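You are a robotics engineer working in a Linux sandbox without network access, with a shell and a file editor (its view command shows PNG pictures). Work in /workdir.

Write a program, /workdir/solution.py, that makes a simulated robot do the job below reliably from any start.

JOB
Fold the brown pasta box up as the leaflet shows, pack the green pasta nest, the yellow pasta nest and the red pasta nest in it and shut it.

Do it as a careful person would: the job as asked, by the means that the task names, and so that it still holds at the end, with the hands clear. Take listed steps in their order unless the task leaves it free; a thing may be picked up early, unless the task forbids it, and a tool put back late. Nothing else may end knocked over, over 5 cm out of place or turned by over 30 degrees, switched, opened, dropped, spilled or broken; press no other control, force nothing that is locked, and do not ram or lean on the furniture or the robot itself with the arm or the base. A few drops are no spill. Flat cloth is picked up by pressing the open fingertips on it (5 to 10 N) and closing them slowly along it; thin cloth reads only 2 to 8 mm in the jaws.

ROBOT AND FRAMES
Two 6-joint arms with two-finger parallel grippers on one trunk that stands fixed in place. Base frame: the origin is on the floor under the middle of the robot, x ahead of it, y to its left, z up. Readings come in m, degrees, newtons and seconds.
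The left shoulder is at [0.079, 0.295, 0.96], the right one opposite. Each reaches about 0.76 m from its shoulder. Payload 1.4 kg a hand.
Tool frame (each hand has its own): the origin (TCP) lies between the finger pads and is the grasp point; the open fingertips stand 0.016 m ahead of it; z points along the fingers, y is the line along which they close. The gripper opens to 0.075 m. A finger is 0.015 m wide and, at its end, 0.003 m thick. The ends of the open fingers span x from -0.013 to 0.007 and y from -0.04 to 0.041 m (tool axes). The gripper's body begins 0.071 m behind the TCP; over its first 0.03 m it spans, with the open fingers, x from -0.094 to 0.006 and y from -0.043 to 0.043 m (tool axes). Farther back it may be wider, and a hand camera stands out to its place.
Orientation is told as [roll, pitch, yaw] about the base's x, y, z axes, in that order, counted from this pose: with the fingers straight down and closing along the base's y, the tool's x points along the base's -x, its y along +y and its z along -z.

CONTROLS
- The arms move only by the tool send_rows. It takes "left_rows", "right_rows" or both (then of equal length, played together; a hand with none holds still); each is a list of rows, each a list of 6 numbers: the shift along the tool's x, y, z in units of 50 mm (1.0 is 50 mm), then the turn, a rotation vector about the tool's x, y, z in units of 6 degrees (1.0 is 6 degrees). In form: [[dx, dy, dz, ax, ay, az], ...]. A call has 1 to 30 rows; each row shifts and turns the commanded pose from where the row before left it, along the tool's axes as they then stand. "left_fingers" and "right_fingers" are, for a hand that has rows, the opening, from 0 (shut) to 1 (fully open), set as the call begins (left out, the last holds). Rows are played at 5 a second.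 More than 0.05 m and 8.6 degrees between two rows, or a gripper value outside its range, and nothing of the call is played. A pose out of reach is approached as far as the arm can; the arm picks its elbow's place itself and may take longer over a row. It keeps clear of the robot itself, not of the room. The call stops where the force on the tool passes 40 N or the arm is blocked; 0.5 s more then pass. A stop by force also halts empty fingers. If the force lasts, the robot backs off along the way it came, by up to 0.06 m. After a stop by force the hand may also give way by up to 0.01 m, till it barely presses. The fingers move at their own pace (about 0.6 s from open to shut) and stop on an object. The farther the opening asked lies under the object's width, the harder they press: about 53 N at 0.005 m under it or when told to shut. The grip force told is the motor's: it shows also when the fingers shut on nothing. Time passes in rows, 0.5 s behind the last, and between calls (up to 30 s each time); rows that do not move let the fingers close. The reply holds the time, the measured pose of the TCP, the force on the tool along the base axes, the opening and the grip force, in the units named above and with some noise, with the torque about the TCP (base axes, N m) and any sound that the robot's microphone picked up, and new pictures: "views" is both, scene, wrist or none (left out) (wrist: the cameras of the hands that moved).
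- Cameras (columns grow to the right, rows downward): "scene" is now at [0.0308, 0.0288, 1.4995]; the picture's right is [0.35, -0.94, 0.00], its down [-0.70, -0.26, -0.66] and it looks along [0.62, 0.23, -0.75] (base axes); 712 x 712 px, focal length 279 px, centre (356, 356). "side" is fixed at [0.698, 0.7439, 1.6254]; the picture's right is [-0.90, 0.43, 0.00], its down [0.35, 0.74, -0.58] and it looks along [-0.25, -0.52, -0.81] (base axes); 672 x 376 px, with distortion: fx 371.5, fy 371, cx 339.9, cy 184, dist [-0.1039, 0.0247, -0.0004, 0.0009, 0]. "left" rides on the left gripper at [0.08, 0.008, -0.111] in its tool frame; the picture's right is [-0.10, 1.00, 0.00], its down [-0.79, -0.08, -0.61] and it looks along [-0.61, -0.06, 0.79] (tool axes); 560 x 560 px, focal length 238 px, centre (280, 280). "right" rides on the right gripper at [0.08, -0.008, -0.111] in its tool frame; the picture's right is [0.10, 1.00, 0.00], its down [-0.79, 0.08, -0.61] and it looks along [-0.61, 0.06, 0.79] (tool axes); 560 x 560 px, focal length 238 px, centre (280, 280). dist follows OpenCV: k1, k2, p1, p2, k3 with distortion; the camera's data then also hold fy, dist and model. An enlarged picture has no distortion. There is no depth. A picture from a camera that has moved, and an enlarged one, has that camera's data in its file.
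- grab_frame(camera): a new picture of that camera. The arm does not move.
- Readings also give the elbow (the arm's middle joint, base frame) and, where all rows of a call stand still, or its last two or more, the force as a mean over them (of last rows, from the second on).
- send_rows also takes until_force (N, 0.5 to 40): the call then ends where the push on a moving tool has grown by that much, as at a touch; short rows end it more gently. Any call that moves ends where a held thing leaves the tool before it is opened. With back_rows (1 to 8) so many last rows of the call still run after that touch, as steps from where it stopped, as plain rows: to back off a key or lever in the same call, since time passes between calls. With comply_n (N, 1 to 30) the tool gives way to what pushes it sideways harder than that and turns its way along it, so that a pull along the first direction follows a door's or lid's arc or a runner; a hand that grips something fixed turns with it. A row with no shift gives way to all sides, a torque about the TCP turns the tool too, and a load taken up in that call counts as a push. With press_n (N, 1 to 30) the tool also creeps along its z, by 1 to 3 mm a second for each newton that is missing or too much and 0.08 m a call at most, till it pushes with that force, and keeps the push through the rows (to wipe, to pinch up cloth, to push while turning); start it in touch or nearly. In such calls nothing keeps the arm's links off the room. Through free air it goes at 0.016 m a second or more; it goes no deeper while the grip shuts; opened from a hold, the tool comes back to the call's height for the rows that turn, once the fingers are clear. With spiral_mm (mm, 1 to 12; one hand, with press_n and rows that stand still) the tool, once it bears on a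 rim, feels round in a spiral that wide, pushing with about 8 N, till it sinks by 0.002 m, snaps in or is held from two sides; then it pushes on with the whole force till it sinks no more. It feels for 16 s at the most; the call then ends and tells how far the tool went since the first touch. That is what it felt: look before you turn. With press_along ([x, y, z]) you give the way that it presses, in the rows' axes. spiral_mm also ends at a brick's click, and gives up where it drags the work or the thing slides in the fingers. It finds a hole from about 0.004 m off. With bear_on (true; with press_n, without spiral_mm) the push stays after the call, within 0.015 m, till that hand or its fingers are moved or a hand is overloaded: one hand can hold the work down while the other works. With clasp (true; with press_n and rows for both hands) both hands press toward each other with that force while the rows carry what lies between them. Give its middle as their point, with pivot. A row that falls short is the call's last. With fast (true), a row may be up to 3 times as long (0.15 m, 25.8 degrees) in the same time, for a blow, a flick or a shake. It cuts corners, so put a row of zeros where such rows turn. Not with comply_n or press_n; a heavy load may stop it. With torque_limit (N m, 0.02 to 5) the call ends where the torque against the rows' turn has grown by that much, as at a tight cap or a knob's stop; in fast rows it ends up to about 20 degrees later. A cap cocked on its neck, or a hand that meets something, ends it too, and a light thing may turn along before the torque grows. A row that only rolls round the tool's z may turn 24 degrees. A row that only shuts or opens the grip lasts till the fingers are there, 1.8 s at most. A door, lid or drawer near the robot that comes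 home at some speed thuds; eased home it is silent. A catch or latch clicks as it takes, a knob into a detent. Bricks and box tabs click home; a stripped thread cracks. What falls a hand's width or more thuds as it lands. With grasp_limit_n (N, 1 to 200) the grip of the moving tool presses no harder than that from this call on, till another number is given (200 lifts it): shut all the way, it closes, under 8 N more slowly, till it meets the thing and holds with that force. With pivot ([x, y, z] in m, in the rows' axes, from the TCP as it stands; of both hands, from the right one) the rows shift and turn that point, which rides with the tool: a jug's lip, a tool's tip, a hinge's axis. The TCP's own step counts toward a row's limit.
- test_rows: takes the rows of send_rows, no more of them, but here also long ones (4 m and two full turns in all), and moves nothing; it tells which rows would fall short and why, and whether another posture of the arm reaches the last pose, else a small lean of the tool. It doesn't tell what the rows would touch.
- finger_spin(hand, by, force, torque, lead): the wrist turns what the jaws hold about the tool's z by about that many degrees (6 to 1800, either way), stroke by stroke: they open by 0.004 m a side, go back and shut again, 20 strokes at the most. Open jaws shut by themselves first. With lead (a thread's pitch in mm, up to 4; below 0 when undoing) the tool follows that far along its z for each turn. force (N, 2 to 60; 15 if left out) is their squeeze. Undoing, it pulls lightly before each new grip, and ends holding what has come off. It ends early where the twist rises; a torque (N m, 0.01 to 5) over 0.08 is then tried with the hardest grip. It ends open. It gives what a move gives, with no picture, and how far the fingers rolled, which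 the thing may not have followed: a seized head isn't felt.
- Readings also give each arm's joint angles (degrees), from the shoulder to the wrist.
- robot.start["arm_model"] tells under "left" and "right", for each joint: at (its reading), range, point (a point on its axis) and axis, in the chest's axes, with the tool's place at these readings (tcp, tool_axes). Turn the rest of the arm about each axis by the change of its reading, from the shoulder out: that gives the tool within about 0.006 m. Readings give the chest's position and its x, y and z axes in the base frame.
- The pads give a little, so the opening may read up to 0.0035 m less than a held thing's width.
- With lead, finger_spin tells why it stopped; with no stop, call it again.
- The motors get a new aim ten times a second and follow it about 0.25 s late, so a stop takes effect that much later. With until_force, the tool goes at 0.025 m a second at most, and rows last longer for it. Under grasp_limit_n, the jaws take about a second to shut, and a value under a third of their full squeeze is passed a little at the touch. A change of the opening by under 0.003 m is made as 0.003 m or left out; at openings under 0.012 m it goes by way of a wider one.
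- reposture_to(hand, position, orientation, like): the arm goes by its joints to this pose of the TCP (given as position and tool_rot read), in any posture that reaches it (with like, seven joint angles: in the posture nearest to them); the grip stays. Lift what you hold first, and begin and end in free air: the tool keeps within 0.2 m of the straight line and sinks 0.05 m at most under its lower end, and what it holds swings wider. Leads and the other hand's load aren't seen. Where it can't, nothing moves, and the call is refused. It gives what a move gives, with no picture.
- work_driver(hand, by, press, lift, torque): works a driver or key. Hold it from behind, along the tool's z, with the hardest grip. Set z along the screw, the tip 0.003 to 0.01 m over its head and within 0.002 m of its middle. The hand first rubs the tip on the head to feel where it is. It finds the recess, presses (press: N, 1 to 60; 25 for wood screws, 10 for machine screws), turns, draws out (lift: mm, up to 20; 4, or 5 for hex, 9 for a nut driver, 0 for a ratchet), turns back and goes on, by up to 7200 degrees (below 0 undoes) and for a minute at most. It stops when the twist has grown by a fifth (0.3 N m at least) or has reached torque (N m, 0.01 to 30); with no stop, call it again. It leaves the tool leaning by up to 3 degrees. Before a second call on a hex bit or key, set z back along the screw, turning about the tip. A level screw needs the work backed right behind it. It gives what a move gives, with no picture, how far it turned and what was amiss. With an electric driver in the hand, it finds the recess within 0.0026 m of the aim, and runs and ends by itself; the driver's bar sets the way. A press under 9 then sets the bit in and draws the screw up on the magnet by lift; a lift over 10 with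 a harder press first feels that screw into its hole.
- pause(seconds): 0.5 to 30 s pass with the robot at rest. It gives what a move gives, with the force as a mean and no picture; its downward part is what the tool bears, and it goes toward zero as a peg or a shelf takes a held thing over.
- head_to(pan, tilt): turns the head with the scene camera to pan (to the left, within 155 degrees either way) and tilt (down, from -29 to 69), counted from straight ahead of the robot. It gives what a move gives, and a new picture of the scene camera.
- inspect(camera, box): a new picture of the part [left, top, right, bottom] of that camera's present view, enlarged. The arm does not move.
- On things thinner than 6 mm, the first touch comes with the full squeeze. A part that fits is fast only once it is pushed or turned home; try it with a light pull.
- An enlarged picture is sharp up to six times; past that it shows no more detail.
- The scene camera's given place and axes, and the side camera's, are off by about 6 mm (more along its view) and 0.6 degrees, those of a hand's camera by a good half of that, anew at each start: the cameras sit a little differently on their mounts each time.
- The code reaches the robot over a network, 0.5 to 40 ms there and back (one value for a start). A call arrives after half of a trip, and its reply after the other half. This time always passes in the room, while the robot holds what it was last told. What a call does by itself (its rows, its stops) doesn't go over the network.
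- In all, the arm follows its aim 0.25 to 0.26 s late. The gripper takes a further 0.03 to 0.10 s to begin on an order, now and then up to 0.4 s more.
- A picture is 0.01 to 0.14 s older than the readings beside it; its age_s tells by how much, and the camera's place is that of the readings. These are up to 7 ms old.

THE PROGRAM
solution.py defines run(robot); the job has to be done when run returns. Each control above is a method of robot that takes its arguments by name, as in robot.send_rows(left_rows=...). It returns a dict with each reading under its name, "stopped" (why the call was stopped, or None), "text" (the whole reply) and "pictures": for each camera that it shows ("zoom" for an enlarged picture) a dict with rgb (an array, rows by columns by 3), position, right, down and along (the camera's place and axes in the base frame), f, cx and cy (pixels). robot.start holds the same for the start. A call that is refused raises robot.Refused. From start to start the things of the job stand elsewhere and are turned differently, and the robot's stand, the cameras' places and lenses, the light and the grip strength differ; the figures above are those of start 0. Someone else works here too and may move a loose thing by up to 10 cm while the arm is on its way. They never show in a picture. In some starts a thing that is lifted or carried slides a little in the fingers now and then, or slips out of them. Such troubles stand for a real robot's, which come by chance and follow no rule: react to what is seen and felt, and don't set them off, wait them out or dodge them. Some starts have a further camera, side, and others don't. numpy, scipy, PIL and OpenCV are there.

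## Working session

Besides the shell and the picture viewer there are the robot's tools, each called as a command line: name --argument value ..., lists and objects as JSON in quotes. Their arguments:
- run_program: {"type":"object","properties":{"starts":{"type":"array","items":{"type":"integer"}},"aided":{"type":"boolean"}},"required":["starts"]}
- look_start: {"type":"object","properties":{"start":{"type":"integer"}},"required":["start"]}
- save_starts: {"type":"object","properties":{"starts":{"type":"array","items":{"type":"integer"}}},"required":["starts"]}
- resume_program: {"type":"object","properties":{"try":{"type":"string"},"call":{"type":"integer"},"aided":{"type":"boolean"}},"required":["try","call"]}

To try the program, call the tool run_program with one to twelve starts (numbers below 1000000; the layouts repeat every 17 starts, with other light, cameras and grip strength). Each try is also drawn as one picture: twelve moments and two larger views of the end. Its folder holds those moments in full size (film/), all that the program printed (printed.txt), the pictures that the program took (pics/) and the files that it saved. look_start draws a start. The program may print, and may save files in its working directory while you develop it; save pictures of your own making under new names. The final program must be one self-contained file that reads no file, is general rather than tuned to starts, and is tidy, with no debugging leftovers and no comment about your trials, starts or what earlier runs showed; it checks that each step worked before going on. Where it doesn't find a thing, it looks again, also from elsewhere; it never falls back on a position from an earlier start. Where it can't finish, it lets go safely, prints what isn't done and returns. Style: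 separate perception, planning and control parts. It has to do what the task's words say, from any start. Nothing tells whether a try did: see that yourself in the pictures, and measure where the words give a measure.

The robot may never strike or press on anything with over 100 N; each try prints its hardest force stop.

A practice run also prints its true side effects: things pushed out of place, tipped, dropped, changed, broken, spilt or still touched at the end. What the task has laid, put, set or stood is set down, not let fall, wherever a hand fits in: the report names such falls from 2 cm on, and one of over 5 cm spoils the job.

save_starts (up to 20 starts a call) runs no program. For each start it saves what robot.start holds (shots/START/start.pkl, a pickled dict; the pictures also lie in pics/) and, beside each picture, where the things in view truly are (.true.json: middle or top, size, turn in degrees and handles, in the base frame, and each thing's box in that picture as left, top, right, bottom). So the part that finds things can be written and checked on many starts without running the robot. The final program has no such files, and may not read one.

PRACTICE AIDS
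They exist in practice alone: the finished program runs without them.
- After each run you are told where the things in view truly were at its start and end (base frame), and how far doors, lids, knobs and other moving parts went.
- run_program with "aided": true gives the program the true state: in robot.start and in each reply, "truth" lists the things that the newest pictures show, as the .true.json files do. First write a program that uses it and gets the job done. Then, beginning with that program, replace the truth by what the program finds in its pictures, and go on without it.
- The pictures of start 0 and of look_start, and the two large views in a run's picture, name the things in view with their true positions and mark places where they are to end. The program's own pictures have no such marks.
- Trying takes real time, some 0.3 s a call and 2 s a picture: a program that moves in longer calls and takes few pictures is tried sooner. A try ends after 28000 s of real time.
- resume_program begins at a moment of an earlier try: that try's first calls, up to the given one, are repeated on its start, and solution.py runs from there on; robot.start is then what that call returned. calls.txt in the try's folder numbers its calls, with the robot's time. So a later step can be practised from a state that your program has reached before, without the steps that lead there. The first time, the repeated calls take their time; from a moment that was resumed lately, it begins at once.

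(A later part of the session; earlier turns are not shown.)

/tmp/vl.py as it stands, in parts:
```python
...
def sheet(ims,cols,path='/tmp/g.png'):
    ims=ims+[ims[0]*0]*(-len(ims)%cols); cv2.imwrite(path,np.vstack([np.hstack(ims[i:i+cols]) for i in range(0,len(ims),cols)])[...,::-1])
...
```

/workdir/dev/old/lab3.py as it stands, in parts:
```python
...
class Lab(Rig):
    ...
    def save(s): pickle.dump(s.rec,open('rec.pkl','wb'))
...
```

```bash
cd /workdir; ls runs/095_start131/pics | grep png | tr '\n' ' ' | cut -c1-3000; echo; sed -n 195,515p runs/095_start131/calls.txt | awk '{print $1,$2,$4,$5,$6,$7}' | tr '\n' ';' | cut -c1-7000; grep -n "def front_wall" -A75 src/i_job.py
```

```text
000_left.png 000_right.png 000_scene.png 000_side.png 002_scene.png 003_zoom.png 006_left.png 008_left.png 011_left.png 013_left.png 015_left.png 018_left.png 020_left.png 023_left.png 027_right.png 029_right.png 031_right.png 034_right.png 036_right.png 039_right.png 041_right.png 043_right.png 046_zoom.png 047_zoom.png 050_zoom.png 075_zoom.png 076_zoom.png 077_zoom.png 080_zoom.png 104_zoom.png 105_zoom.png 106_zoom.png 109_zoom.png 124_zoom.png 125_zoom.png 126_zoom.png 129_zoom.png 145_zoom.png 146_zoom.png 147_zoom.png 150_zoom.png 158_zoom.png 159_zoom.png 160_zoom.png 162_zoom.png 171_zoom.png 172_zoom.png 173_zoom.png 176_zoom.png 186_zoom.png 187_zoom.png 188_zoom.png 190_zoom.png 206_zoom.png 207_zoom.png 208_zoom.png 211_zoom.png 221_zoom.png 222_zoom.png 223_zoom.png 226_zoom.png 233_zoom.png 234_zoom.png 235_zoom.png 237_zoom.png 254_zoom.png 255_zoom.png 256_zoom.png 258_zoom.png 271_zoom.png 272_zoom.png 273_zoom.png 275_zoom.png 283_zoom.png 284_zoom.png 285_zoom.png 287_zoom.png 323_zoom.png 324_zoom.png 325_zoom.png 327_zoom.png 347_zoom.png 348_zoom.png 349_zoom.png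 351_zoom.png 371_zoom.png 372_zoom.png 373_zoom.png 375_zoom.png 405_zoom.png 406_zoom.png 408_zoom.png 410_zoom.png 422_zoom.png 423_zoom.png 424_zoom.png 427_zoom.png 434_zoom.png 435_zoom.png 436_zoom.png 438_zoom.png 463_zoom.png 464_zoom.png 465_zoom.png 467_zoom.png 480_zoom.png 481_zoom.png 482_zoom.png 484_zoom.png 497_zoom.png 498_zoom.png 499_zoom.png 501_zoom.png 508_zoom.png 509_zoom.png 510_zoom.png 512_zoom.png 519_zoom.png 520_zoom.png 521_zoom.png 523_zoom.png 548_zoom.png 549_zoom.png 550_zoom.png 552_zoom.png 565_zoom.png 566_zoom.png 567_zoom.png 

195 455.4 send_rows   ;196 458.8 send_rows   ;197 458.8 inspect   ;198 459.4 inspect   ;199 459.9 inspect   ;200 465.4 send_rows   ;201 465.4 inspect   ;202 469.1 send_rows   ;203 472.5 send_rows   ;204 474.2 send_rows   ;205 476.6 send_rows   ;206 478.1 send_rows   ;207 480.2 send_rows   ;208 481.0 send_rows   ;209 482.3 send_rows   ;210 484.1 send_rows   ;211 485.0 send_rows   ;212 488.6 send_rows   ;213 490.5 send_rows   ;214 492.6 send_rows   ;215 496.7 send_rows   ;216 496.7 inspect   ;217 497.3 inspect   ;218 497.8 inspect   ;219 502.9 send_rows   ;220 502.9 inspect   ;221 505.2 send_rows   ;222 508.4 send_rows   ;223 509.5 send_rows   ;224 515.5 send_rows   ;225 519.9 send_rows   ;226 523.4 pause   ;227 525.4 send_rows   ;228 528.0 send_rows   ;229 529.3 send_rows   ;230 530.6 send_rows   ;231 534.3 send_rows   ;232 534.3 inspect   ;233 535.0 inspect   ;234 535.5 inspect   ;235 539.9 send_rows   ;236 539.9 inspect   ;237 541.5 send_rows   ;238 545.6 send_rows   ;239 546.3 send_rows   ;240 547.7 send_rows   ;241 549.0 send_rows   ;242 552.2 send_rows   ;243 552.2 inspect   ;244 552.8 inspect   ;245 553.3 inspect   ;246 558.0 send_rows   ;247 558.1 inspect   ;248 559.9 send_rows   ;249 563.2 send_rows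   ;250 566.7 send_rows   ;251 567.7 send_rows   ;252 568.6 send_rows   ;253 570.1 send_rows   ;254 571.3 send_rows   ;255 572.2 send_rows   ;256 573.1 send_rows   ;257 574.7 send_rows   ;258 575.6 send_rows   ;259 576.5 send_rows   ;260 577.5 send_rows   ;261 578.4 send_rows   ;262 579.1 send_rows   ;263 581.3 send_rows   ;264 583.2 send_rows   ;265 585.8 send_rows   ;266 587.7 send_rows   ;267 589.0 send_rows   ;268 591.6 send_rows   ;269 593.9 send_rows   ;270 595.2 send_rows   ;271 597.1 send_rows   ;272 598.6 send_rows   ;273 600.7 send_rows   ;274 602.5 send_rows   ;275 604.0 send_rows   ;276 605.5 send_rows   ;277 606.5 send_rows   ;278 610.5 send_rows   ;279 611.2 reposture_to   ;280 612.0 reposture_to   ;281 612.0 inspect   ;282 612.7 inspect   ;283 613.1 inspect   ;284 619.6 send_rows   ;285 619.7 inspect   ;286 621.4 send_rows   ;287 625.0 send_rows   ;288 626.7 send_rows   ;289 628.2 send_rows   ;290 631.0 send_rows   ;291 632.9 send_rows   ;292 634.2 send_rows   ;293 636.8 send_rows   ;294 639.1 send_rows   ;295 640.9 send_rows   ;296 642.6 send_rows   ;297 644.1 send_rows   ;298 646.2 send_rows   ;299 648.0 send_rows   ;300 649.5 send_rows   ;301 651.1 send_rows   ;302 652.0 send_rows   ;303 656.0 send_rows   ;304 656.1 inspect   ;305 656.7 inspect   ;306 657.1 inspect   ;307 662.5 send_rows   ;308 662.5 inspect   ;309 664.3 send_rows   ;310 667.6 send_rows   ;311 669.4 send_rows   ;312 671.1 send_rows   ;313 673.8 send_rows   ;314 675.8 send_rows   ;315 677.1 send_rows   ;316 679.6 send_rows   ;317 682.0 send_rows   ;318 683.7 send_rows   ;319 685.5 send_rows   ;320 687.0 send_rows   ;321 689.1 send_rows   ;322 690.7 send_rows   ;323 692.2 send_rows   ;324 693.8 send_rows   ;325 694.7 send_rows   ;326 698.3 send_rows   ;327 698.3 inspect   ;328 699.0 inspect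   ;329 699.4 inspect   ;330 705.9 send_rows   ;331 706.0 inspect   ;332 707.7 send_rows   ;333 711.0 send_rows   ;334 713.9 send_rows   ;335 715.1 send_rows   ;336 716.0 send_rows   ;337 717.0 send_rows   ;338 718.0 send_rows   ;339 719.9 send_rows   ;340 721.1 send_rows   ;341 722.0 send_rows   ;342 722.9 send_rows   ;343 723.9 send_rows   ;344 724.6 send_rows   ;345 726.1 send_rows   ;346 728.7 send_rows   ;347 731.0 send_rows   ;348 732.7 send_rows   ;349 736.5 send_rows   ;350 738.6 send_rows   ;351 740.8 send_rows   ;352 742.5 send_rows   ;353 743.8 send_rows   ;354 746.0 send_rows   ;355 747.5 send_rows   ;356 749.0 send_rows   ;357 750.4 send_rows   ;358 751.3 send_rows   ;359 755.4 send_rows   ;360 755.5 inspect   ;361 756.1 inspect   ;362 756.6 inspect   ;363 763.1 send_rows   ;364 763.1 inspect   ;365 765.4 send_rows   ;366 768.6 send_rows   ;367 769.7 send_rows   ;368 775.7 send_rows   ;369 778.6 send_rows   ;370 782.1 pause   ;371 783.7 send_rows   ;372 785.6 send_rows   ;373 787.0 send_rows   ;374 788.3 send_rows   ;375 793.2 send_rows   ;376 793.2 inspect   ;377 793.9 inspect   ;378 794.3 inspect   ;379 798.9 send_rows   ;380 798.9 inspect   ;381 800.5 send_rows   ;382 804.6 send_rows   ;383 805.3 send_rows   ;384 806.7 send_rows   ;385 808.0 send_rows   ;386 811.4 send_rows   ;387 811.4 inspect   ;388 812.1 inspect   ;389 812.5 inspect   ;390 817.3 send_rows   ;391 817.3 inspect   ;392 819.1 send_rows   ;393 822.4 send_rows   ;394 826.2 send_rows   ;395 827.3 send_rows   ;396 828.2 send_rows   ;397 829.2 send_rows   ;398 830.1 send_rows   ;399 830.9 send_rows   ;400 832.4 send_rows   ;401 834.9 send_rows   ;402 837.1 send_rows   ;403 838.4 send_rows   ;404 841.1 send_rows   ;405 843.5 send_rows   ;406 845.4 send_rows   ;407 847.1 send_rows   ;408 848.5 send_rows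   ;409 850.6 send_rows   ;410 852.4 send_rows   ;411 853.9 send_rows   ;412 855.0 send_rows   ;413 856.0 send_rows   ;414 860.0 send_rows   ;415 860.0 inspect   ;416 860.7 inspect   ;417 861.1 inspect   ;418 867.4 send_rows   ;419 867.5 inspect   ;420 869.8 send_rows   ;421 873.0 send_rows   ;422 874.1 send_rows   ;423 880.1 send_rows   ;424 882.8 send_rows   ;425 886.4 pause   ;426 888.0 send_rows   ;427 889.9 send_rows   ;428 891.3 send_rows   ;429 892.6 send_rows   ;430 897.5 send_rows   ;431 897.5 inspect   ;432 898.2 inspect   ;433 898.6 inspect   ;434 904.0 send_rows   ;435 904.0 inspect   ;436 906.2 send_rows   ;437 909.4 send_rows   ;438 910.5 send_rows   ;439 916.4 send_rows   ;440 919.4 send_rows   ;441 922.9 pause   ;442 924.4 send_rows   ;443 926.4 send_rows   ;444 927.7 send_rows   ;445 929.0 send_rows   ;446 933.1 send_rows   ;447 933.1 inspect   ;448 933.8 inspect   ;449 934.3 inspect   ;450 938.9 send_rows   ;451 938.9 inspect   ;452 940.5 send_rows   ;453 944.6 send_rows   ;454 945.3 send_rows   ;455 946.6 send_rows   ;456 948.0 send_rows   ;457 951.4 send_rows   ;458 951.4 inspect   ;459 952.0 inspect   ;460 952.5 inspect   ;461 956.2 send_rows   ;462 956.3 inspect   ;463 957.9 send_rows   ;464 962.0 send_rows   ;465 962.7 send_rows   ;466 964.5 send_rows   ;467 965.8 send_rows   ;468 969.0 send_rows   ;469 969.1 inspect   ;470 969.7 inspect   ;471 970.1 inspect   ;472 974.8 send_rows   ;473 974.9 inspect   ;474 976.6 send_rows   ;475 980.0 send_rows   ;476 983.4 send_rows   ;477 984.5 send_rows   ;478 985.4 send_rows   ;479 986.4 send_rows   ;480 987.3 send_rows   ;481 988.0 send_rows   ;482 989.6 send_rows   ;483 992.1 send_rows   ;484 994.2 send_rows   ;485 995.6 send_rows   ;486 998.3 send_rows   ;487 1000.6 send_rows   ;488 1002.6 send_rows   ;489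 1004.3 send_rows   ;490 1005.7 send_rows   ;491 1007.8 send_rows   ;492 1009.5 send_rows   ;493 1011.1 send_rows   ;494 1012.2 send_rows   ;495 1013.2 send_rows   ;496 1017.5 send_rows   ;497 1017.5 inspect   ;498 1018.2 inspect   ;499 1018.6 inspect   ;500 1024.8 send_rows   ;501 1024.8 inspect   ;502 1027.2 send_rows   ;503 1030.4 send_rows   ;504 1031.5 sen
167:    def front_wall(self):
168-        """Folds the front wall up, its top over and the inner wall down, till both of its tabs have clicked into their slots."""
169-        worked = [tuple(FRONT)] + [(name,) for name in SIDES]
170-        for _ in range(12):
171-            if self.angle('wall top') + self.angle('inner wall') < 38:
172-                self.work(top_ways, [tuple(FRONT[:2])])
173-            elif self.angle('front wall') < 30:
174-                self.work(front_ways, [tuple(FRONT[:2])])
175-            else:
176-                for name in SIDES:
177-                    if self.angle(name) < 76:
178-                        self.work(prop_ways, [], name=name)
179-                self.work(roll_ways, worked)
180-            if self.locked:
181-                return
182-        raise Trouble('the tabs do not click home')
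183-
184-    def crease_back_wall(self):
185-        """Folds the back wall up and lays it back, so that the wings and the flap can be folded against the table."""
186-        worked = [tuple(LID[:2]), ('flap',)]
187-        self.until(lambda: self.angle('flap') > 12, flap_ways, [('flap',)], top=112)
188-        self.until(lambda: self.angle('back wall') > 25, back_ways, worked, manner='push')
189-        self.until(lambda: self.angle('back wall') < 15, lay_ways, worked)
190-
191-    def flap(self):
192-        self.until(lambda: self.angle('flap') > 44, flap_ways, [tuple(LID[:2]), ('flap',)], top=112)
193-
194-    def raise_lid(self):
195-        self.until(lambda: self.angle('back wall') > 34, back_ways, [tuple(LID[:2])], manner='set')
196-
197-    def pack(self, colour):
198-        for _ in range(7):
199-            if colour in self.box.nests:
200-                return
201-            if colour in self.loose:
202-                plan = self.plan_carry(colour)
203-                self.attempt(plan, check=functools.partial(self.check_carry, colour, plan[0].hand))
204-            self.look_for_nests()
205-        raise Trouble('the nest is not in the box')
206-
207-    def plan_carry(self, colour):
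208-        """A plan that packs the nest, or first brings it nearer."""
209-        self.mind_nests(but=colour)
210-        planner, foot = self.hands.planner, self.loose[colour]
211-        packing = functools.partial(packing_ways, foot=foot)
212-        plan = planner.plan(self.box, packing)
213-        if planner.remoteness(foot) < 600 or plan and plan[0].cost < 2.5:
214-            return self.arrange(packing)
215-        return self.arrange(functools.partial(fetching_ways, foot=foot, depots=planner.depots), good=3.0)
216-
217-    def shut(self):
218-        worked = [tuple(LID[:2]), ('flap',)]
219-        for _ in range(7):
220-            if self.angle('back wall') + self.angle('lid') > 150:
221-                self.work(pressing_home_ways, worked)
222-            else:
223-                self.attempt(self.arrange(shutting_ways), worked, gauge=self.gauge_flap)
224-            if self.angle('back wall') + self.angle('lid') > 172:
225-                return
226-        raise Trouble('the lid does not stay shut')
227-
228-    def let_go(self):
229-        if self.table is not None:
230-            with contextlib.suppress(Trouble):
231-                self.hands.retreat()
232-
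233-
234-def run(robot):
235-    job = Job(robot)
236-    steps = job.steps()
237-    for done, (_, step) in enumerate(steps):
238-        try:
239-            step()
240-        except (Trouble, Mishap, robot.Refused) as trouble:
241-            job.let_go()
242-            print(f'Stopped, as {trouble}. Not done:', ', '.join(name for name, _ in steps[done:]))
```

```bash
cd /workdir; cat > dev/looks_sheet.py <<'E'
import sys,glob,json,os
from PIL import Image,ImageDraw
run=sys.argv[1]; first=int(sys.argv[2]); last=int(sys.argv[3]); S=int(sys.argv[4]) if len(sys.argv)>4 else 260
fs=sorted(glob.glob(f'/workdir/runs/{run}/pics/*_zoom.png'))
fs=[f for f in fs if first<=int(os.path.basename(f)[:3])<=last]
n=len(fs); cols=8
im=Image.new('RGB',(cols*S,((n+cols-1)//cols)*S))
d=ImageDraw.Draw(im)
for i,f in enumerate(fs):
    im.paste(Image.open(f).convert('RGB').resize((S,S)),((i%cols)*S,(i//cols)*S))
    d.text(((i%cols)*S+2,(i//cols)*S+2),os.path.basename(f)[:3],fill='red')
im.save('/tmp/sheet.png')
E
python dev/looks_sheet.py 095_start131 283 700 200; sed -n 1,166p src/i_job.py
```

```text
# ======================================================================================
# The job
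# ======================================================================================

EARS = {'left front ear': (136, 68), 'right front ear': (136, 68), 'left back ear': (160, 88), 'right back ear': (160, 88)}
WINGS = ['left wing', 'right wing']


class Job:
    """Goes through the leaflet, and looks at the result of each step before the next."""

    def __init__(self, robot):
        self.hands = Hands(robot)
        self.eyes = Eyes(self.hands)
        self.table, self.quality, self.loose = None, 0.0, {}

    @property
    def box(self):
        return self.hands.box

    @property
    def locked(self):
        return self.hands.clicks >= 2

    def angle(self, name):
        return self.box.angles[name]

    def steps(self):
        step = functools.partial
        return [('finding the blank', self.prepare),
                *((f'the {name}', step(self.fold, name, side_ways, 140, 72, 140)) for name in SIDES),
                *((f'the {name}', step(self.fold, name, ear_ways, *EARS[name], 172)) for name in EARS),
                ('the front wall', self.front_wall),
                ('the back wall', self.crease_back_wall),
                *((f'the {name}', step(self.fold, name, wing_ways, 157, 87, 170)) for name in WINGS),
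                ('the flap', self.flap),
                ('raising the lid', self.raise_lid),
                *((f'packing the {colour} nest', step(self.pack, colour)) for colour in NEST_HUES),
                ('shutting the lid', self.shut)]

    # Looking

    def prepare(self):
        """Finds the blank, the table and the nests, and how far the arms truly stand from their readings."""
        hands, eyes = self.hands, self.eyes
        hands.go({hand: Arm.REST for hand in HANDS}, FAST)
        for _ in range(3):
            head, hands.box = eyes.find_blank()
            self.chart_table()
            sightings = []
            for hand in HANDS:
                for q in hands.planner.lookouts(hand, self.box, 8, hands.outline(other(hand))):
                    hands.travel(hand, q, FULL_GAP)
                    sightings.append(Sighting(eyes.from_hand(hand), hands.arms[hand], hands.read(hand), hands.aims[hand]))
                hands.park(Arm.REST)
            if agreement(eyes.zoom(self.box.rim(), 45), Box(head.view.frame @ head.relative))[0] > 0.6 * head.quality:
                hands.box, eyes.error = survey(hands.arms, head, sightings, self.box)
                self.quality = head.quality
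                self.chart_table()
                self.look_for_nests()
                return
        raise Trouble('the blank does not lie still')

    def chart_table(self):
        self.table = Table(self.eyes.whole(), self.box)
        self.hands.planner = Planner(self.hands.arms, self.table)

    def look(self, worked=()):
        known = LOCKED if self.locked else {}
        worked = [names for names in worked if names[0] not in known]
        found, self.quality = self.eyes.find_box(self.box.folded(known), worked, self.quality)
        self.hands.box = found.folded(known)

    def look_for_nests(self):
        hints = [(place(board.frame, (*board.outline.mean(0), 0)), np.ptp(board.outline, axis=0).max() / 2 + 50)
                 for board in self.table.low[:1]]
        hints += [(self.box.frame[:3, 3], 130)] * (self.angle('inner wall') > 45)
        found = self.eyes.find_nests(self.table, self.box, hints)
        packed = {colour: place(inverse(self.box.frame), foot)[:2] for colour, foot in found.items() if in_box(self.box, foot)}
        self.hands.box = self.box.holding(packed)
        self.loose = {colour: foot for colour, foot in found.items() if colour not in packed}
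        self.mind_nests()

    def mind_nests(self, but=None):
        self.hands.planner.nests = [nest_block(foot) for colour, foot in self.loose.items() if colour != but]

    def check_box(self):
        if agreement(self.eyes.zoom(self.box.rim(), 24), self.box)[0] < 0.5 * self.quality:
            raise Mishap('the box is not where it was')

    def check_nest(self, colour, hand):
        """Makes sure that the nest stands where it was seen before. From aside, its rings show below its top."""
        rings = self.loose[colour] + 0.7 * NEST_HEIGHT * Z
        seen = find_nests(self.eyes.from_hand(hand), rings, 70).get(colour)
        if seen is None or np.linalg.norm(seen - rings) > 21:
            raise Mishap(f'the {colour} nest is not where it was')

    def check_carry(self, colour, hand):
        """The nest has to be in its place before it is taken, and the box before the nest is set down in it."""
        if self.hands.holds_nest(hand):
            self.check_box()
        else:
            self.check_nest(colour, hand)

    def gauge_flap(self, hand):
        """How much lower the flap's edge hangs than it should."""
        return np.clip(flap_edge(self.box)[2] - flap_edge(self.eyes.find_lid(hand, self.box))[2], -15, 25)

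    # Working

    def attempt(self, plan, worked=(), check=None, **looks):
        """Makes the strokes of a plan as far as they go, and looks at what has come of them. Tells whether all were made.

        The last check before the touch is left out where a closer look has twice shown that nothing has moved.
        """
        hands, before = self.hands, self.box
        try:
            hands.perform(plan, check=(check or self.check_box) if hands.planner.failures < 2 else lambda: None, **looks)
            hands.park()
            went_well = True
        except Mishap:
            hands.retreat()
            went_well = False
        self.look(worked)
        changed = np.abs(self.box.rim() - before.rim()).max() > 8 or went_well and not worked
        hands.planner.failures = 0 if changed else hands.planner.failures + 1
        return went_well

    def arrange(self, ways, good=1.6):
        """A plan for the ways, after the box has been moved to where the arms can carry one out."""
        for _ in range(9):
            plan, move = self.hands.planner.placing(self.box, ways, good)
            if plan is None:
                break
            if move is None:
                return plan
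            self.attempt([move])
            good = max(good, cost_of(plan))
        raise Trouble('the arms cannot get at it')

    def work(self, ways, worked, **values):
        """Tells in what manner the last stroke was made, if all went well."""
        plan = self.arrange(functools.partial(ways, **values))
        return self.attempt(plan, worked) and plan[-1].manner

    def until(self, done, ways, worked, **values):
        for _ in range(8):
            if not done():
                self.work(ways, worked, **values)
        if not done():
            raise Trouble('it does not stay folded')

    def fold(self, name, ways, top, least, limit):
        """Folds a panel to top, and farther up to the limit, till it keeps the least angle."""
        parent = PANELS[name].parent
        worked = [(parent, name)] if parent in SIDES else [tuple(LID[:2]), (name,)] if parent == 'lid' else [(name,)]
        for _ in range(10):
            if self.angle(name) >= least:
                return
            if self.work(ways, worked, name=name, top=top) == 'set' and self.angle(name) > 60:
                top = min(top + max(least + 3 - self.angle(name), 0) / KEPT, limit)
        if self.angle(name) < least - 4:
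            raise Trouble('it does not stay folded')
```

View /tmp/sheet.png

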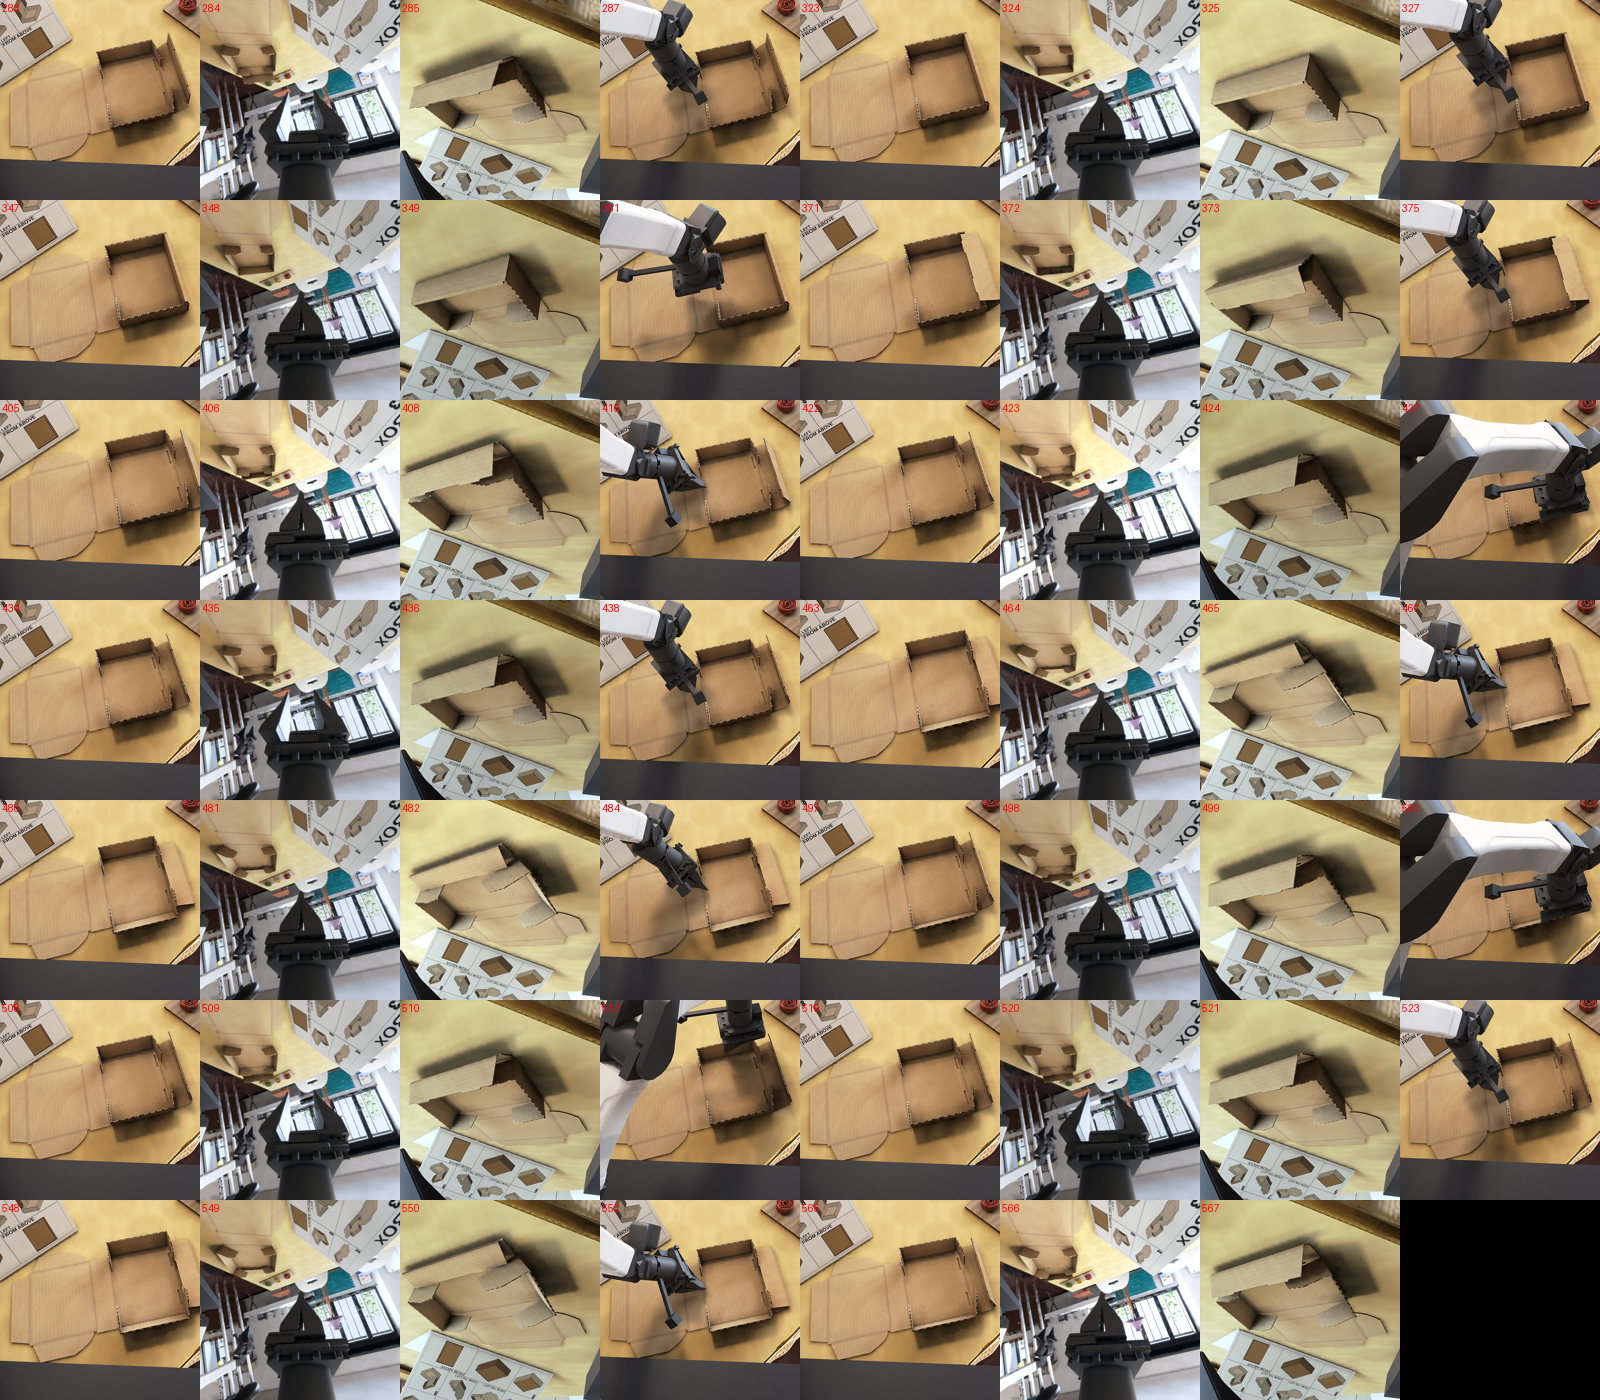

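```bash
cd /workdir; python - <<'E'
from PIL import Image
fs=['323','324','325','347','348','349']
S=520
im=Image.new('RGB',(3*S,2*S))
for i,f in enumerate(fs):
    im.paste(Image.open(f'runs/095_start131/pics/{f}_zoom.png').convert('RGB').resize((S,S)),((i%3)*S,(i//3)*S))
im.save('/tmp/sheet.png')
E
grep -n "def " src/h_hands.py; grep -n "def _roll" -A110 src/h_hands.py
```

```text
10:    def __init__(self, robot):
17:    def go(self, paths, pace=STEADY, gaps=None, **options):
21:    def jaws(self, hand, gap, force=200, rest=2):
24:    def shift(self, hand, by, pace=STEADY):
29:    def way(self, hand, goal, gap, beside):
35:    def travel(self, hand, goal, gap):
39:    def approach(self, stroke, by, gap=None):
42:    def park(self, posture=Arm.WATCH):
56:    def withdraw(self):
65:    def retreat(self):
76:    def perform(self, plan, **looks):
80:    def _hold(self, hold, *works, check):
92:    def along(self, work, hold, steps, pace, load=1.0, shift=(0, 0, 0)):
99:    def height(self, tool):
103:    def feel_table(self, work):
110:    def _lift(self, work, hold):
125:    def _nudge(self, work, hold):
130:    def _push(self, work, hold, dwell=0):
142:    def _set(self, work, hold):
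145:    def _hoist(self, work, hold):
156:    def _lay(self, work, hold):
162:    def _roll(self, work, hold):
164:        def gives(step):
178:    def _squeeze(self, work, hold):
183:    def clamp(self, work, hold):
188:        def aim(point, push=0):
191:        def grip(aims, gap, force):
223:    def _slide(self, stroke, check):
230:    def _lug(self, stroke, check):
241:    def _carry(self, stroke, check):
262:    def holds_nest(self, hand):
265:    def set_down(self, stroke, tool):
274:    def lay_over(self, push, back):
282:    def _shut(self, push, back, tuck, check, gauge):
162:    def _roll(self, work, hold):
163-        """Rolls the inner wall over the ears. Where it sticks, the finger eases off and slides on, and the ears slip back."""
164-        def gives(step):
165-            self.along(work, hold, [step], 6)
166-            return self.push(work.hand, work.spot)[2] > -13
167-
168-        self.approach(work, 10 * work.entry + 5 * Z)
169-        self.along(work, hold, range(4), 6)
170-        for _ in range(20):
171-            if all(map(gives, range(4, len(work.tools)))):
172-                return self.clamp(work, hold)
173-            stuck = place(self.tool(work.hand), work.spot) - work.points[3]
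174-            self.along(work, hold, [3], 6, 0, max(stuck[2] + 7, 0) * Z)
175-        self.along(work, hold, [2, 1, 0], STEADY, 0, 5 * Z)
176-        raise Mishap('the inner wall sticks')
177-
178-    def _squeeze(self, work, hold):
179-        self.approach(work, 45 * Z)
180-        self.along(work, hold, [0], 8, 0)
181-        self.clamp(work, hold)
182-
183-    def clamp(self, work, hold):
184-        """Squeezes the inner wall against the front wall, and wipes it down so that its tabs enter their slots.
185-
186-        The tabs drag on the base, and go on a little with each new squeeze.
187-        """
188-        def aim(point, push=0):
189-            return arm.aim(arm.solve(held_at(point, work.tools[-1, :3, :3], lowest)), -push * Z, lowest)
190-
191-        def grip(aims, gap, force):
192-            for _ in range(4):
193-                if self.play({hand: aims, hold.hand: hold.aims()[-1]}, SLOW, {hand: gap}, rest=3, grasp_limit_n=force):
194-                    return self.gap(hand)
195-                if 'left the tool' not in self.reply['text']:
196-                    break
197-            raise Mishap('the fingers are blocked')
198-
199-        hand, arm, frame, lowest = work.hand, work.arm, self.box.frame, work.spot * [1, 0, 1]
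200-        foot = place(frame, (place(inverse(frame), work.points[-1])[0], -66, CARD))
201-        grip(self.aims[hand], 28, 200)
202-        grip(aim(foot, 5), 28, 200)
203-        foot = np.r_[(foot - 5 * frame[:3, 1])[:2], place(self.tool(hand), lowest)[2]]
204-        for _ in range(8):
205-            thickness = grip(aim(foot + 7 * Z), 0, 200)
206-            grip(aim(foot + 7 * Z), 0, 9)
207-            if thickness < 10.5:
208-                foot[:2] = place(self.tool(hand), lowest)[:2]
209-                grip(aim(foot, 18), 0, 9)
210-                grip(aim(foot + Z), 0, 3)
211-                break
212-        self.jaws(hand, 44)
213-        self.go({hand: aim(foot + (WALL + 14) * Z)})
214-        if thickness < 10.5:
215-            self.jaws(hand, 0)
216-            for push in (7, 18, 27):
217-                if self.clicks >= 2 or not self.play({hand: aim(foot + (WALL + 1) * Z, push)}, SLOW, rest=2):
218-                    break
219-        self.shift(hand, 30 * Z)
220-
221-    # Strokes of one hand alone
222-
223-    def _slide(self, stroke, check):
224-        self.approach(stroke, 30 * Z)
225-        check()
226-        self.go({stroke.hand: np.vstack([stroke.aims(0)[0], stroke.aims()])}, 8)
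227-        self.shift(stroke.hand, 14 * Z)
228-        self.box = stroke.boxes[-1]
229-
230-    def _lug(self, stroke, check):
231-        hand = stroke.hand
232-        self.approach(stroke, -35 * stroke.tools[0, :3, 2])
233-        check()
234-        self.go({hand: stroke.aims()[0]})
235-        self.jaws(hand, 0, 12, 5)
236-        self.go({hand: stroke.aims()})
237-        self.box = stroke.boxes[-1].folded(stroke.after)
238-        self.jaws(hand, stroke.gap)
239-        self.shift(hand, -40 * stroke.tools[-1, :3, 2])
240-
241-    def _carry(self, stroke, check):
242-        """Brings a nest into the box. Where the way is barred or the box is gone, it is brought back to where it stood."""
243-        hand, aims = stroke.hand, stroke.aims()
244-        self.approach(stroke, 40 * Z, FULL_GAP)
245-        check()
246-        self.go({hand: aims[[1, 0]]}, 8)
247-        self.jaws(hand, 0, 6, 8)
248-        if not self.holds_nest(hand):
249-            self.jaws(hand, FULL_GAP)
250-            raise Mishap('the fingers have missed the nest')
251-        try:
252-            self.go({hand: aims[1:-1]}, 16)
253-            check()
254-        except Mishap:
255-            if self.holds_nest(hand):
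256-                reached = 1 + np.abs(aims[1:-1] - self.aims[hand]).max(1).argmin()
257-                self.go({hand: aims[max(reached - 1, 1):0:-1]})
258-                self.set_down(stroke, stroke.tools[0])
259-            raise
260-        self.set_down(stroke, stroke.tools[-1])
261-
262-    def holds_nest(self, hand):
263-        return abs(self.gap(hand) - 2 * NEST_RADIUS) < 12
264-
265-    def set_down(self, stroke, tool):
266-        hand, arm = stroke.hand, stroke.arm
267-        above, low, down = arm.solve(pose(np.outer((45, 8, 0), Z)) @ tool)
268-        self.play({hand: np.array([arm.aim(low), arm.aim(down, -1.5 * Z, stroke.spot)])}, 6)
269-        self.jaws(hand, stroke.gap, rest=3)
270-        self.go({hand: arm.aim(np.array([low, above]))})
271-
272-    # A stroke of both hands
```

View /tmp/sheet.png

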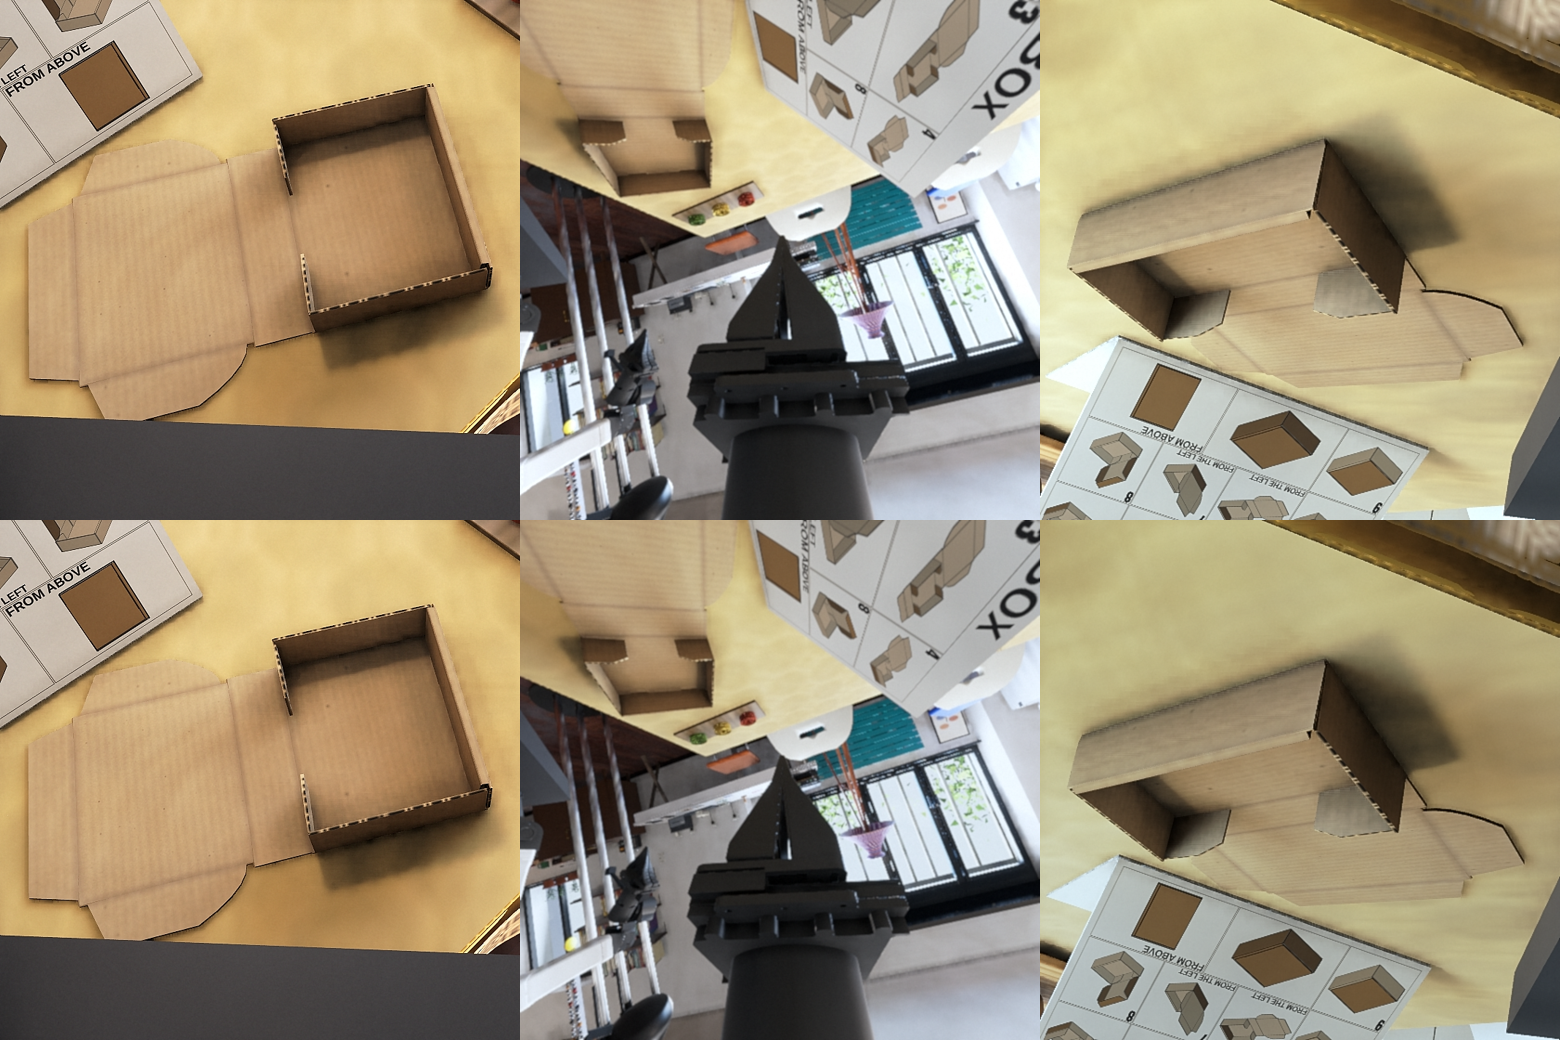

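```bash
cd /workdir; grep -n "def top_ways" -B2 -A125 src/f_steps.py; grep -n "click" src/*.py
```

```text
88-
89-
90:def top_ways(box):
91-    """The crease under the wall top is broken while the front wall is held flat, for the ears would give way to its stiffness."""
92-    flat = box.folded({'front wall': 0, 'wall top': box.angles['wall top'] + box.angles['inner wall'], 'inner wall': 0})
93-    nudge, push = weak_crease_strokes(flat, 'wall top', [(x, -181, 0.1) for x in (-48, 48)] + edge_points('inner wall', 18), 110)
94-    spots = [(x, y, (y + 96) / 60) for x in (-70, -14, 0, 14, 70) for y in (-87, -96)]
95-    return laying_hold(box, FRONT[:1], 'wall top', 110, spots, 19), *([nudge] if flat.angles['wall top'] < 4 else []), push
96-
97-
98-def front_ways(box):
99-    """The front wall is raised by the inner wall, which is held by its faces."""
100-    wall, top, inner = (box.angles[name] for name in FRONT)
101-    walls, slopes = np.linspace(wall, 88, 8), np.linspace(np.clip(wall + top + inner, 68, 100), 124, 8)
102-    boxes = bent(box, FRONT[:2], np.c_[walls, slopes - walls - inner])
103-    forces = np.array([shape.panel('front wall')[:3, 2] for shape in boxes]) * np.c_[[0, 3, 4.5, 4.5, 4.5, 4, 3, 2]]
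104-    spots = [(x, y, abs(x) / 150 + max(y - 50, 0) / 150) for x in (-60, -30, 0, 30, 60) for y in (30, 50, 68)]
105-    hoist = pinching(boxes, 'inner wall', CARD, 70, forces).meant('hoist', {'front wall': 46})
106-    return pressing(bent(box, FRONT[:1], [0, 90]), 'base', spots, -16 * Z), hoist
107-
108-
109-def prop_ways(box, name):
110-    """A side that has sagged as its ears were folded is stood upright again."""
111-    return None, lugging([box], name, CARD)
112-
113-
114-def roll_ways(box):
115-    """The inner wall is rolled over the ears, unless it hangs down inside already, and is squeezed home.
116-
117-    The finger begins near the wall top, where it raises the front wall, and then wipes along toward the inner wall's edge.
118-    """
119-    wall, top, inner = (box.angles[name] for name in FRONT)
120-    leaning = 4 * (wall + top + inner > 130)
121-    # front wall, wall top, inner wall, where on that the fingertip lies, and its force
122-    rows = np.array([(wall, top, inner, -140, leaning), ((wall + 86) / 2, top + 6, inner, -140, leaning),
123-                     (86, min(top + 16, 82 - inner), inner, -145, leaning), (87, 82 - inner, inner, -163, leaning),
124-                     (88, 80, 14, -165, 3), (88, 80, 24, -166, 5), (88, 80, 34, -167, 6), (88, 80, 45, -167, 6), (88, 80, 56, -167, 5)])
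125-    manner, rows = ('squeeze', rows[-1:]) if wall + top + inner > 235 else ('roll', rows)
126-    boxes = bent(box, FRONT, rows[:, :3])
127-    path = np.array([place(shape.panel('inner wall'), (0, point, -1)) for shape, point in zip(boxes, rows[:, 3])])
128-    path[0] -= 38 * max(cosd(wall + top + inner), 0) * box.frame[:3, 1]
129-    roll = rolling(boxes, path, -np.outer(rows[:, 4], Z), 62, FRONT)
130-    spots = [(x, y, abs(x) / 150) for x in (-30, 0, 30) for y in (50, 100, 140)]
131-    return pressing(bent(box, FRONT, [(50, 0, 0), (90, 90, 0)]), 'base', spots, -14 * Z), roll.meant(manner, LOCKED)
132-
133-
134-def wing_ways(box, name, top):
135-    way = PANELS[name].outward[0]
136-    spots = [(-way * x, y, abs(x - 10) / 150) for x in (-10, 20, 50) for y in (160, 195, 230)]
137-    return laying_hold(box, LID[:2], name, top, spots, 20), *stiff_crease_strokes(box.folded({'back wall': 0, 'lid': 0}), name, top, 10)
138-
139-
140-def flap_ways(box, top):
141-    """The flap is nudged if it is flat, and else folded to top."""
142-    nudge, push = weak_crease_strokes(box.folded({'back wall': 0, 'lid': 0}), 'flap', edge_points('flap', 35), top)
143-    spots = [(x, y, abs(x) / 150 + (205 - y) / 200) for x in (-35, 0, 35) for y in (160, 180, 205)]
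144-    return laying_hold(box, LID[:2], 'flap', 100, spots, 18), nudge if box.angles['flap'] < 11 else push
145-
146-
147-def base_hold(box):
148-    spots = [(x, y, abs(x) / 150) for x in (-60, -30, 0, 30, 60) for y in (-40, -25)]
149-    return pressing([box, box.folded({'back wall': 88, 'lid': 27})], 'base', spots, -16 * Z)
150-
151-
152-def back_ways(box, manner):
153-    """The back wall is raised, with the lid, by a finger under the flap's edge."""
154-    wall, lid, flap = (box.angles[name] for name in LID)
155-    # back wall, lid, how much more the flap bends, and the fingers' lean
156-    if flap < 35:
157-        rows = [(5, 3, 2, 33), (11, 8, 4, 37), (19, 15, 6, 40), (28, 24, 8, 41), (38, 32, 8, 41), (50, 32, 8, 40), (62, 30, 8, 38),
158-                (75, 28, 8, 35), (88, 26, 8, 32)]
159-    else:
160-        rows = [(12, 4, 5, 36), (24, 6, 5, 41), (36, 8, 5, 41), (48, 10, 5, 41), (59, 12, 5, 40), (70, 14, 5, 38), (80, 17, 5, 35),
161-                (90, 22, 5, 32)]
162-    rows = np.array([(wall, lid, 0, 30)] + [row for row in rows if row[0] + row[1] > wall + lid + 5]) + [0, 0, flap, 0]
163-    boxes, path, forces = bent(box, LID, rows[:, :3]), [], []
164-    for shape, lean in zip(boxes, rows[:, 3]):
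165-        frame, fingers = inverse(box.frame) @ shape.panel('flap'), np.array([0, -sind(lean), -cosd(lean)])
166-        path.append((place(frame, (0, 308.5, 0)) + 9 * (fingers if fingers @ frame[:3, 2] < 0 else -frame[:3, 1]))[1:])
167-        forces.append(0.6 * unit([-path[-1][1], path[-1][0] - 76.5]))
168-    forces = np.array(forces)
169-    forces[:3, 0] -= np.array([1, 0.8, 0.4]) * (2.5 if flap < 35 else 1)
170-    lift = tracing(boxes, path, rows[:, 3], forces, -1, family('back wall'), (-30, 0, 30))
171-    return base_hold(box), lift.meant(manner, zip(LID, (40, 6)))
172-
173-
174-def lay_ways(box):
175-    spots = [(x, y, abs(x) / 100 + (y - 170) / 200) for x in (-30, 0, 30) for y in (170, 190, 220)]
176-    shapes = np.outer(np.linspace(1, 0, 5), [box.angles[name] for name in LID[:2]])
177-    return base_hold(box), pressing(bent(box, LID[:2], shapes), 'lid', spots, -4 * Z).meant('lay', zip(LID, (3, 3)))
178-
179-
180-def free_places(box):
181-    """The nests' places that are not taken, shifted away from nests that stand too near."""
182-    spots = np.transpose(grid(range(-52, 53, 2), range(-30, 42)))
183-    room = cdist(spots, [*box.nests.values(), (0, 999)]).min(1) - 2 * NEST_RADIUS
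184-    for wanted in NEST_PLACES:
185-        away = np.linalg.norm(spots - wanted, axis=1)
186-        best = np.argmin(away + 3 * np.maximum(13 - room, 0) + 999 * (away > 25))
187-        if room[best] > 2:
188-            yield place(box.frame, (*spots[best], CARD))
189-
190-
191-def packing_ways(box, foot):
192-    """The free place that is farthest from the robot is filled first, so that the hand need not reach over a nest."""
193-    free = list(free_places(box))
194-    if not free:
195-        raise Trouble('no place is left in the box')
196-    ends = [(*end, 1.2 * rank) for rank, end in enumerate(sorted(free, key=lambda end: -np.hypot(*end[:2])))]
197-    return None, carrying(box, foot, ends).meant('carry')
198-
199-
200-def fetching_ways(box, foot, depots):
201-    """A nest that is too remote to be gripped well is raked nearer."""
202-    return None, raking(box, foot, depots(foot, box) or [(*foot - X, np.inf)]).meant('slide')
203-
204-
205-def flap_edge(box):
206-    return place(box.panel('flap'), (0, 308.5, 0))
207-
208-
209-def on_lid(wall, lid, along, force, lean):
210-    """A step of the lid's push: its shape, the leading fingertip's place and force (y, z), and the fingers' lean."""
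211-    frame = Box(np.eye(4)).folded({'back wall': wall, 'lid': lid}).panel('lid')
212-    return wall, lid, *place(frame, (PANELS['lid'].crease[1] + along) * Y)[1:], *force * frame[1:3, 2], lean
213-
214-
215-def on_wall(wall, lid, force):
src/g_rig.py:16:        self.clicks, self.astray = 0, set()
src/g_rig.py:37:        self.clicks += reply['text'].count('click')
src/h_hands.py:217:                if self.clicks >= 2 or not self.play({hand: aim(foot + (WALL + 1) * Z, push)}, SLOW, rest=2):
src/i_job.py:25:        return self.hands.clicks >= 2
src/i_job.py:168:        """Folds the front wall up, its top over and the inner wall down, till both of its tabs have clicked into their slots."""
src/i_job.py:182:        raise Trouble('the tabs do not click home')
```

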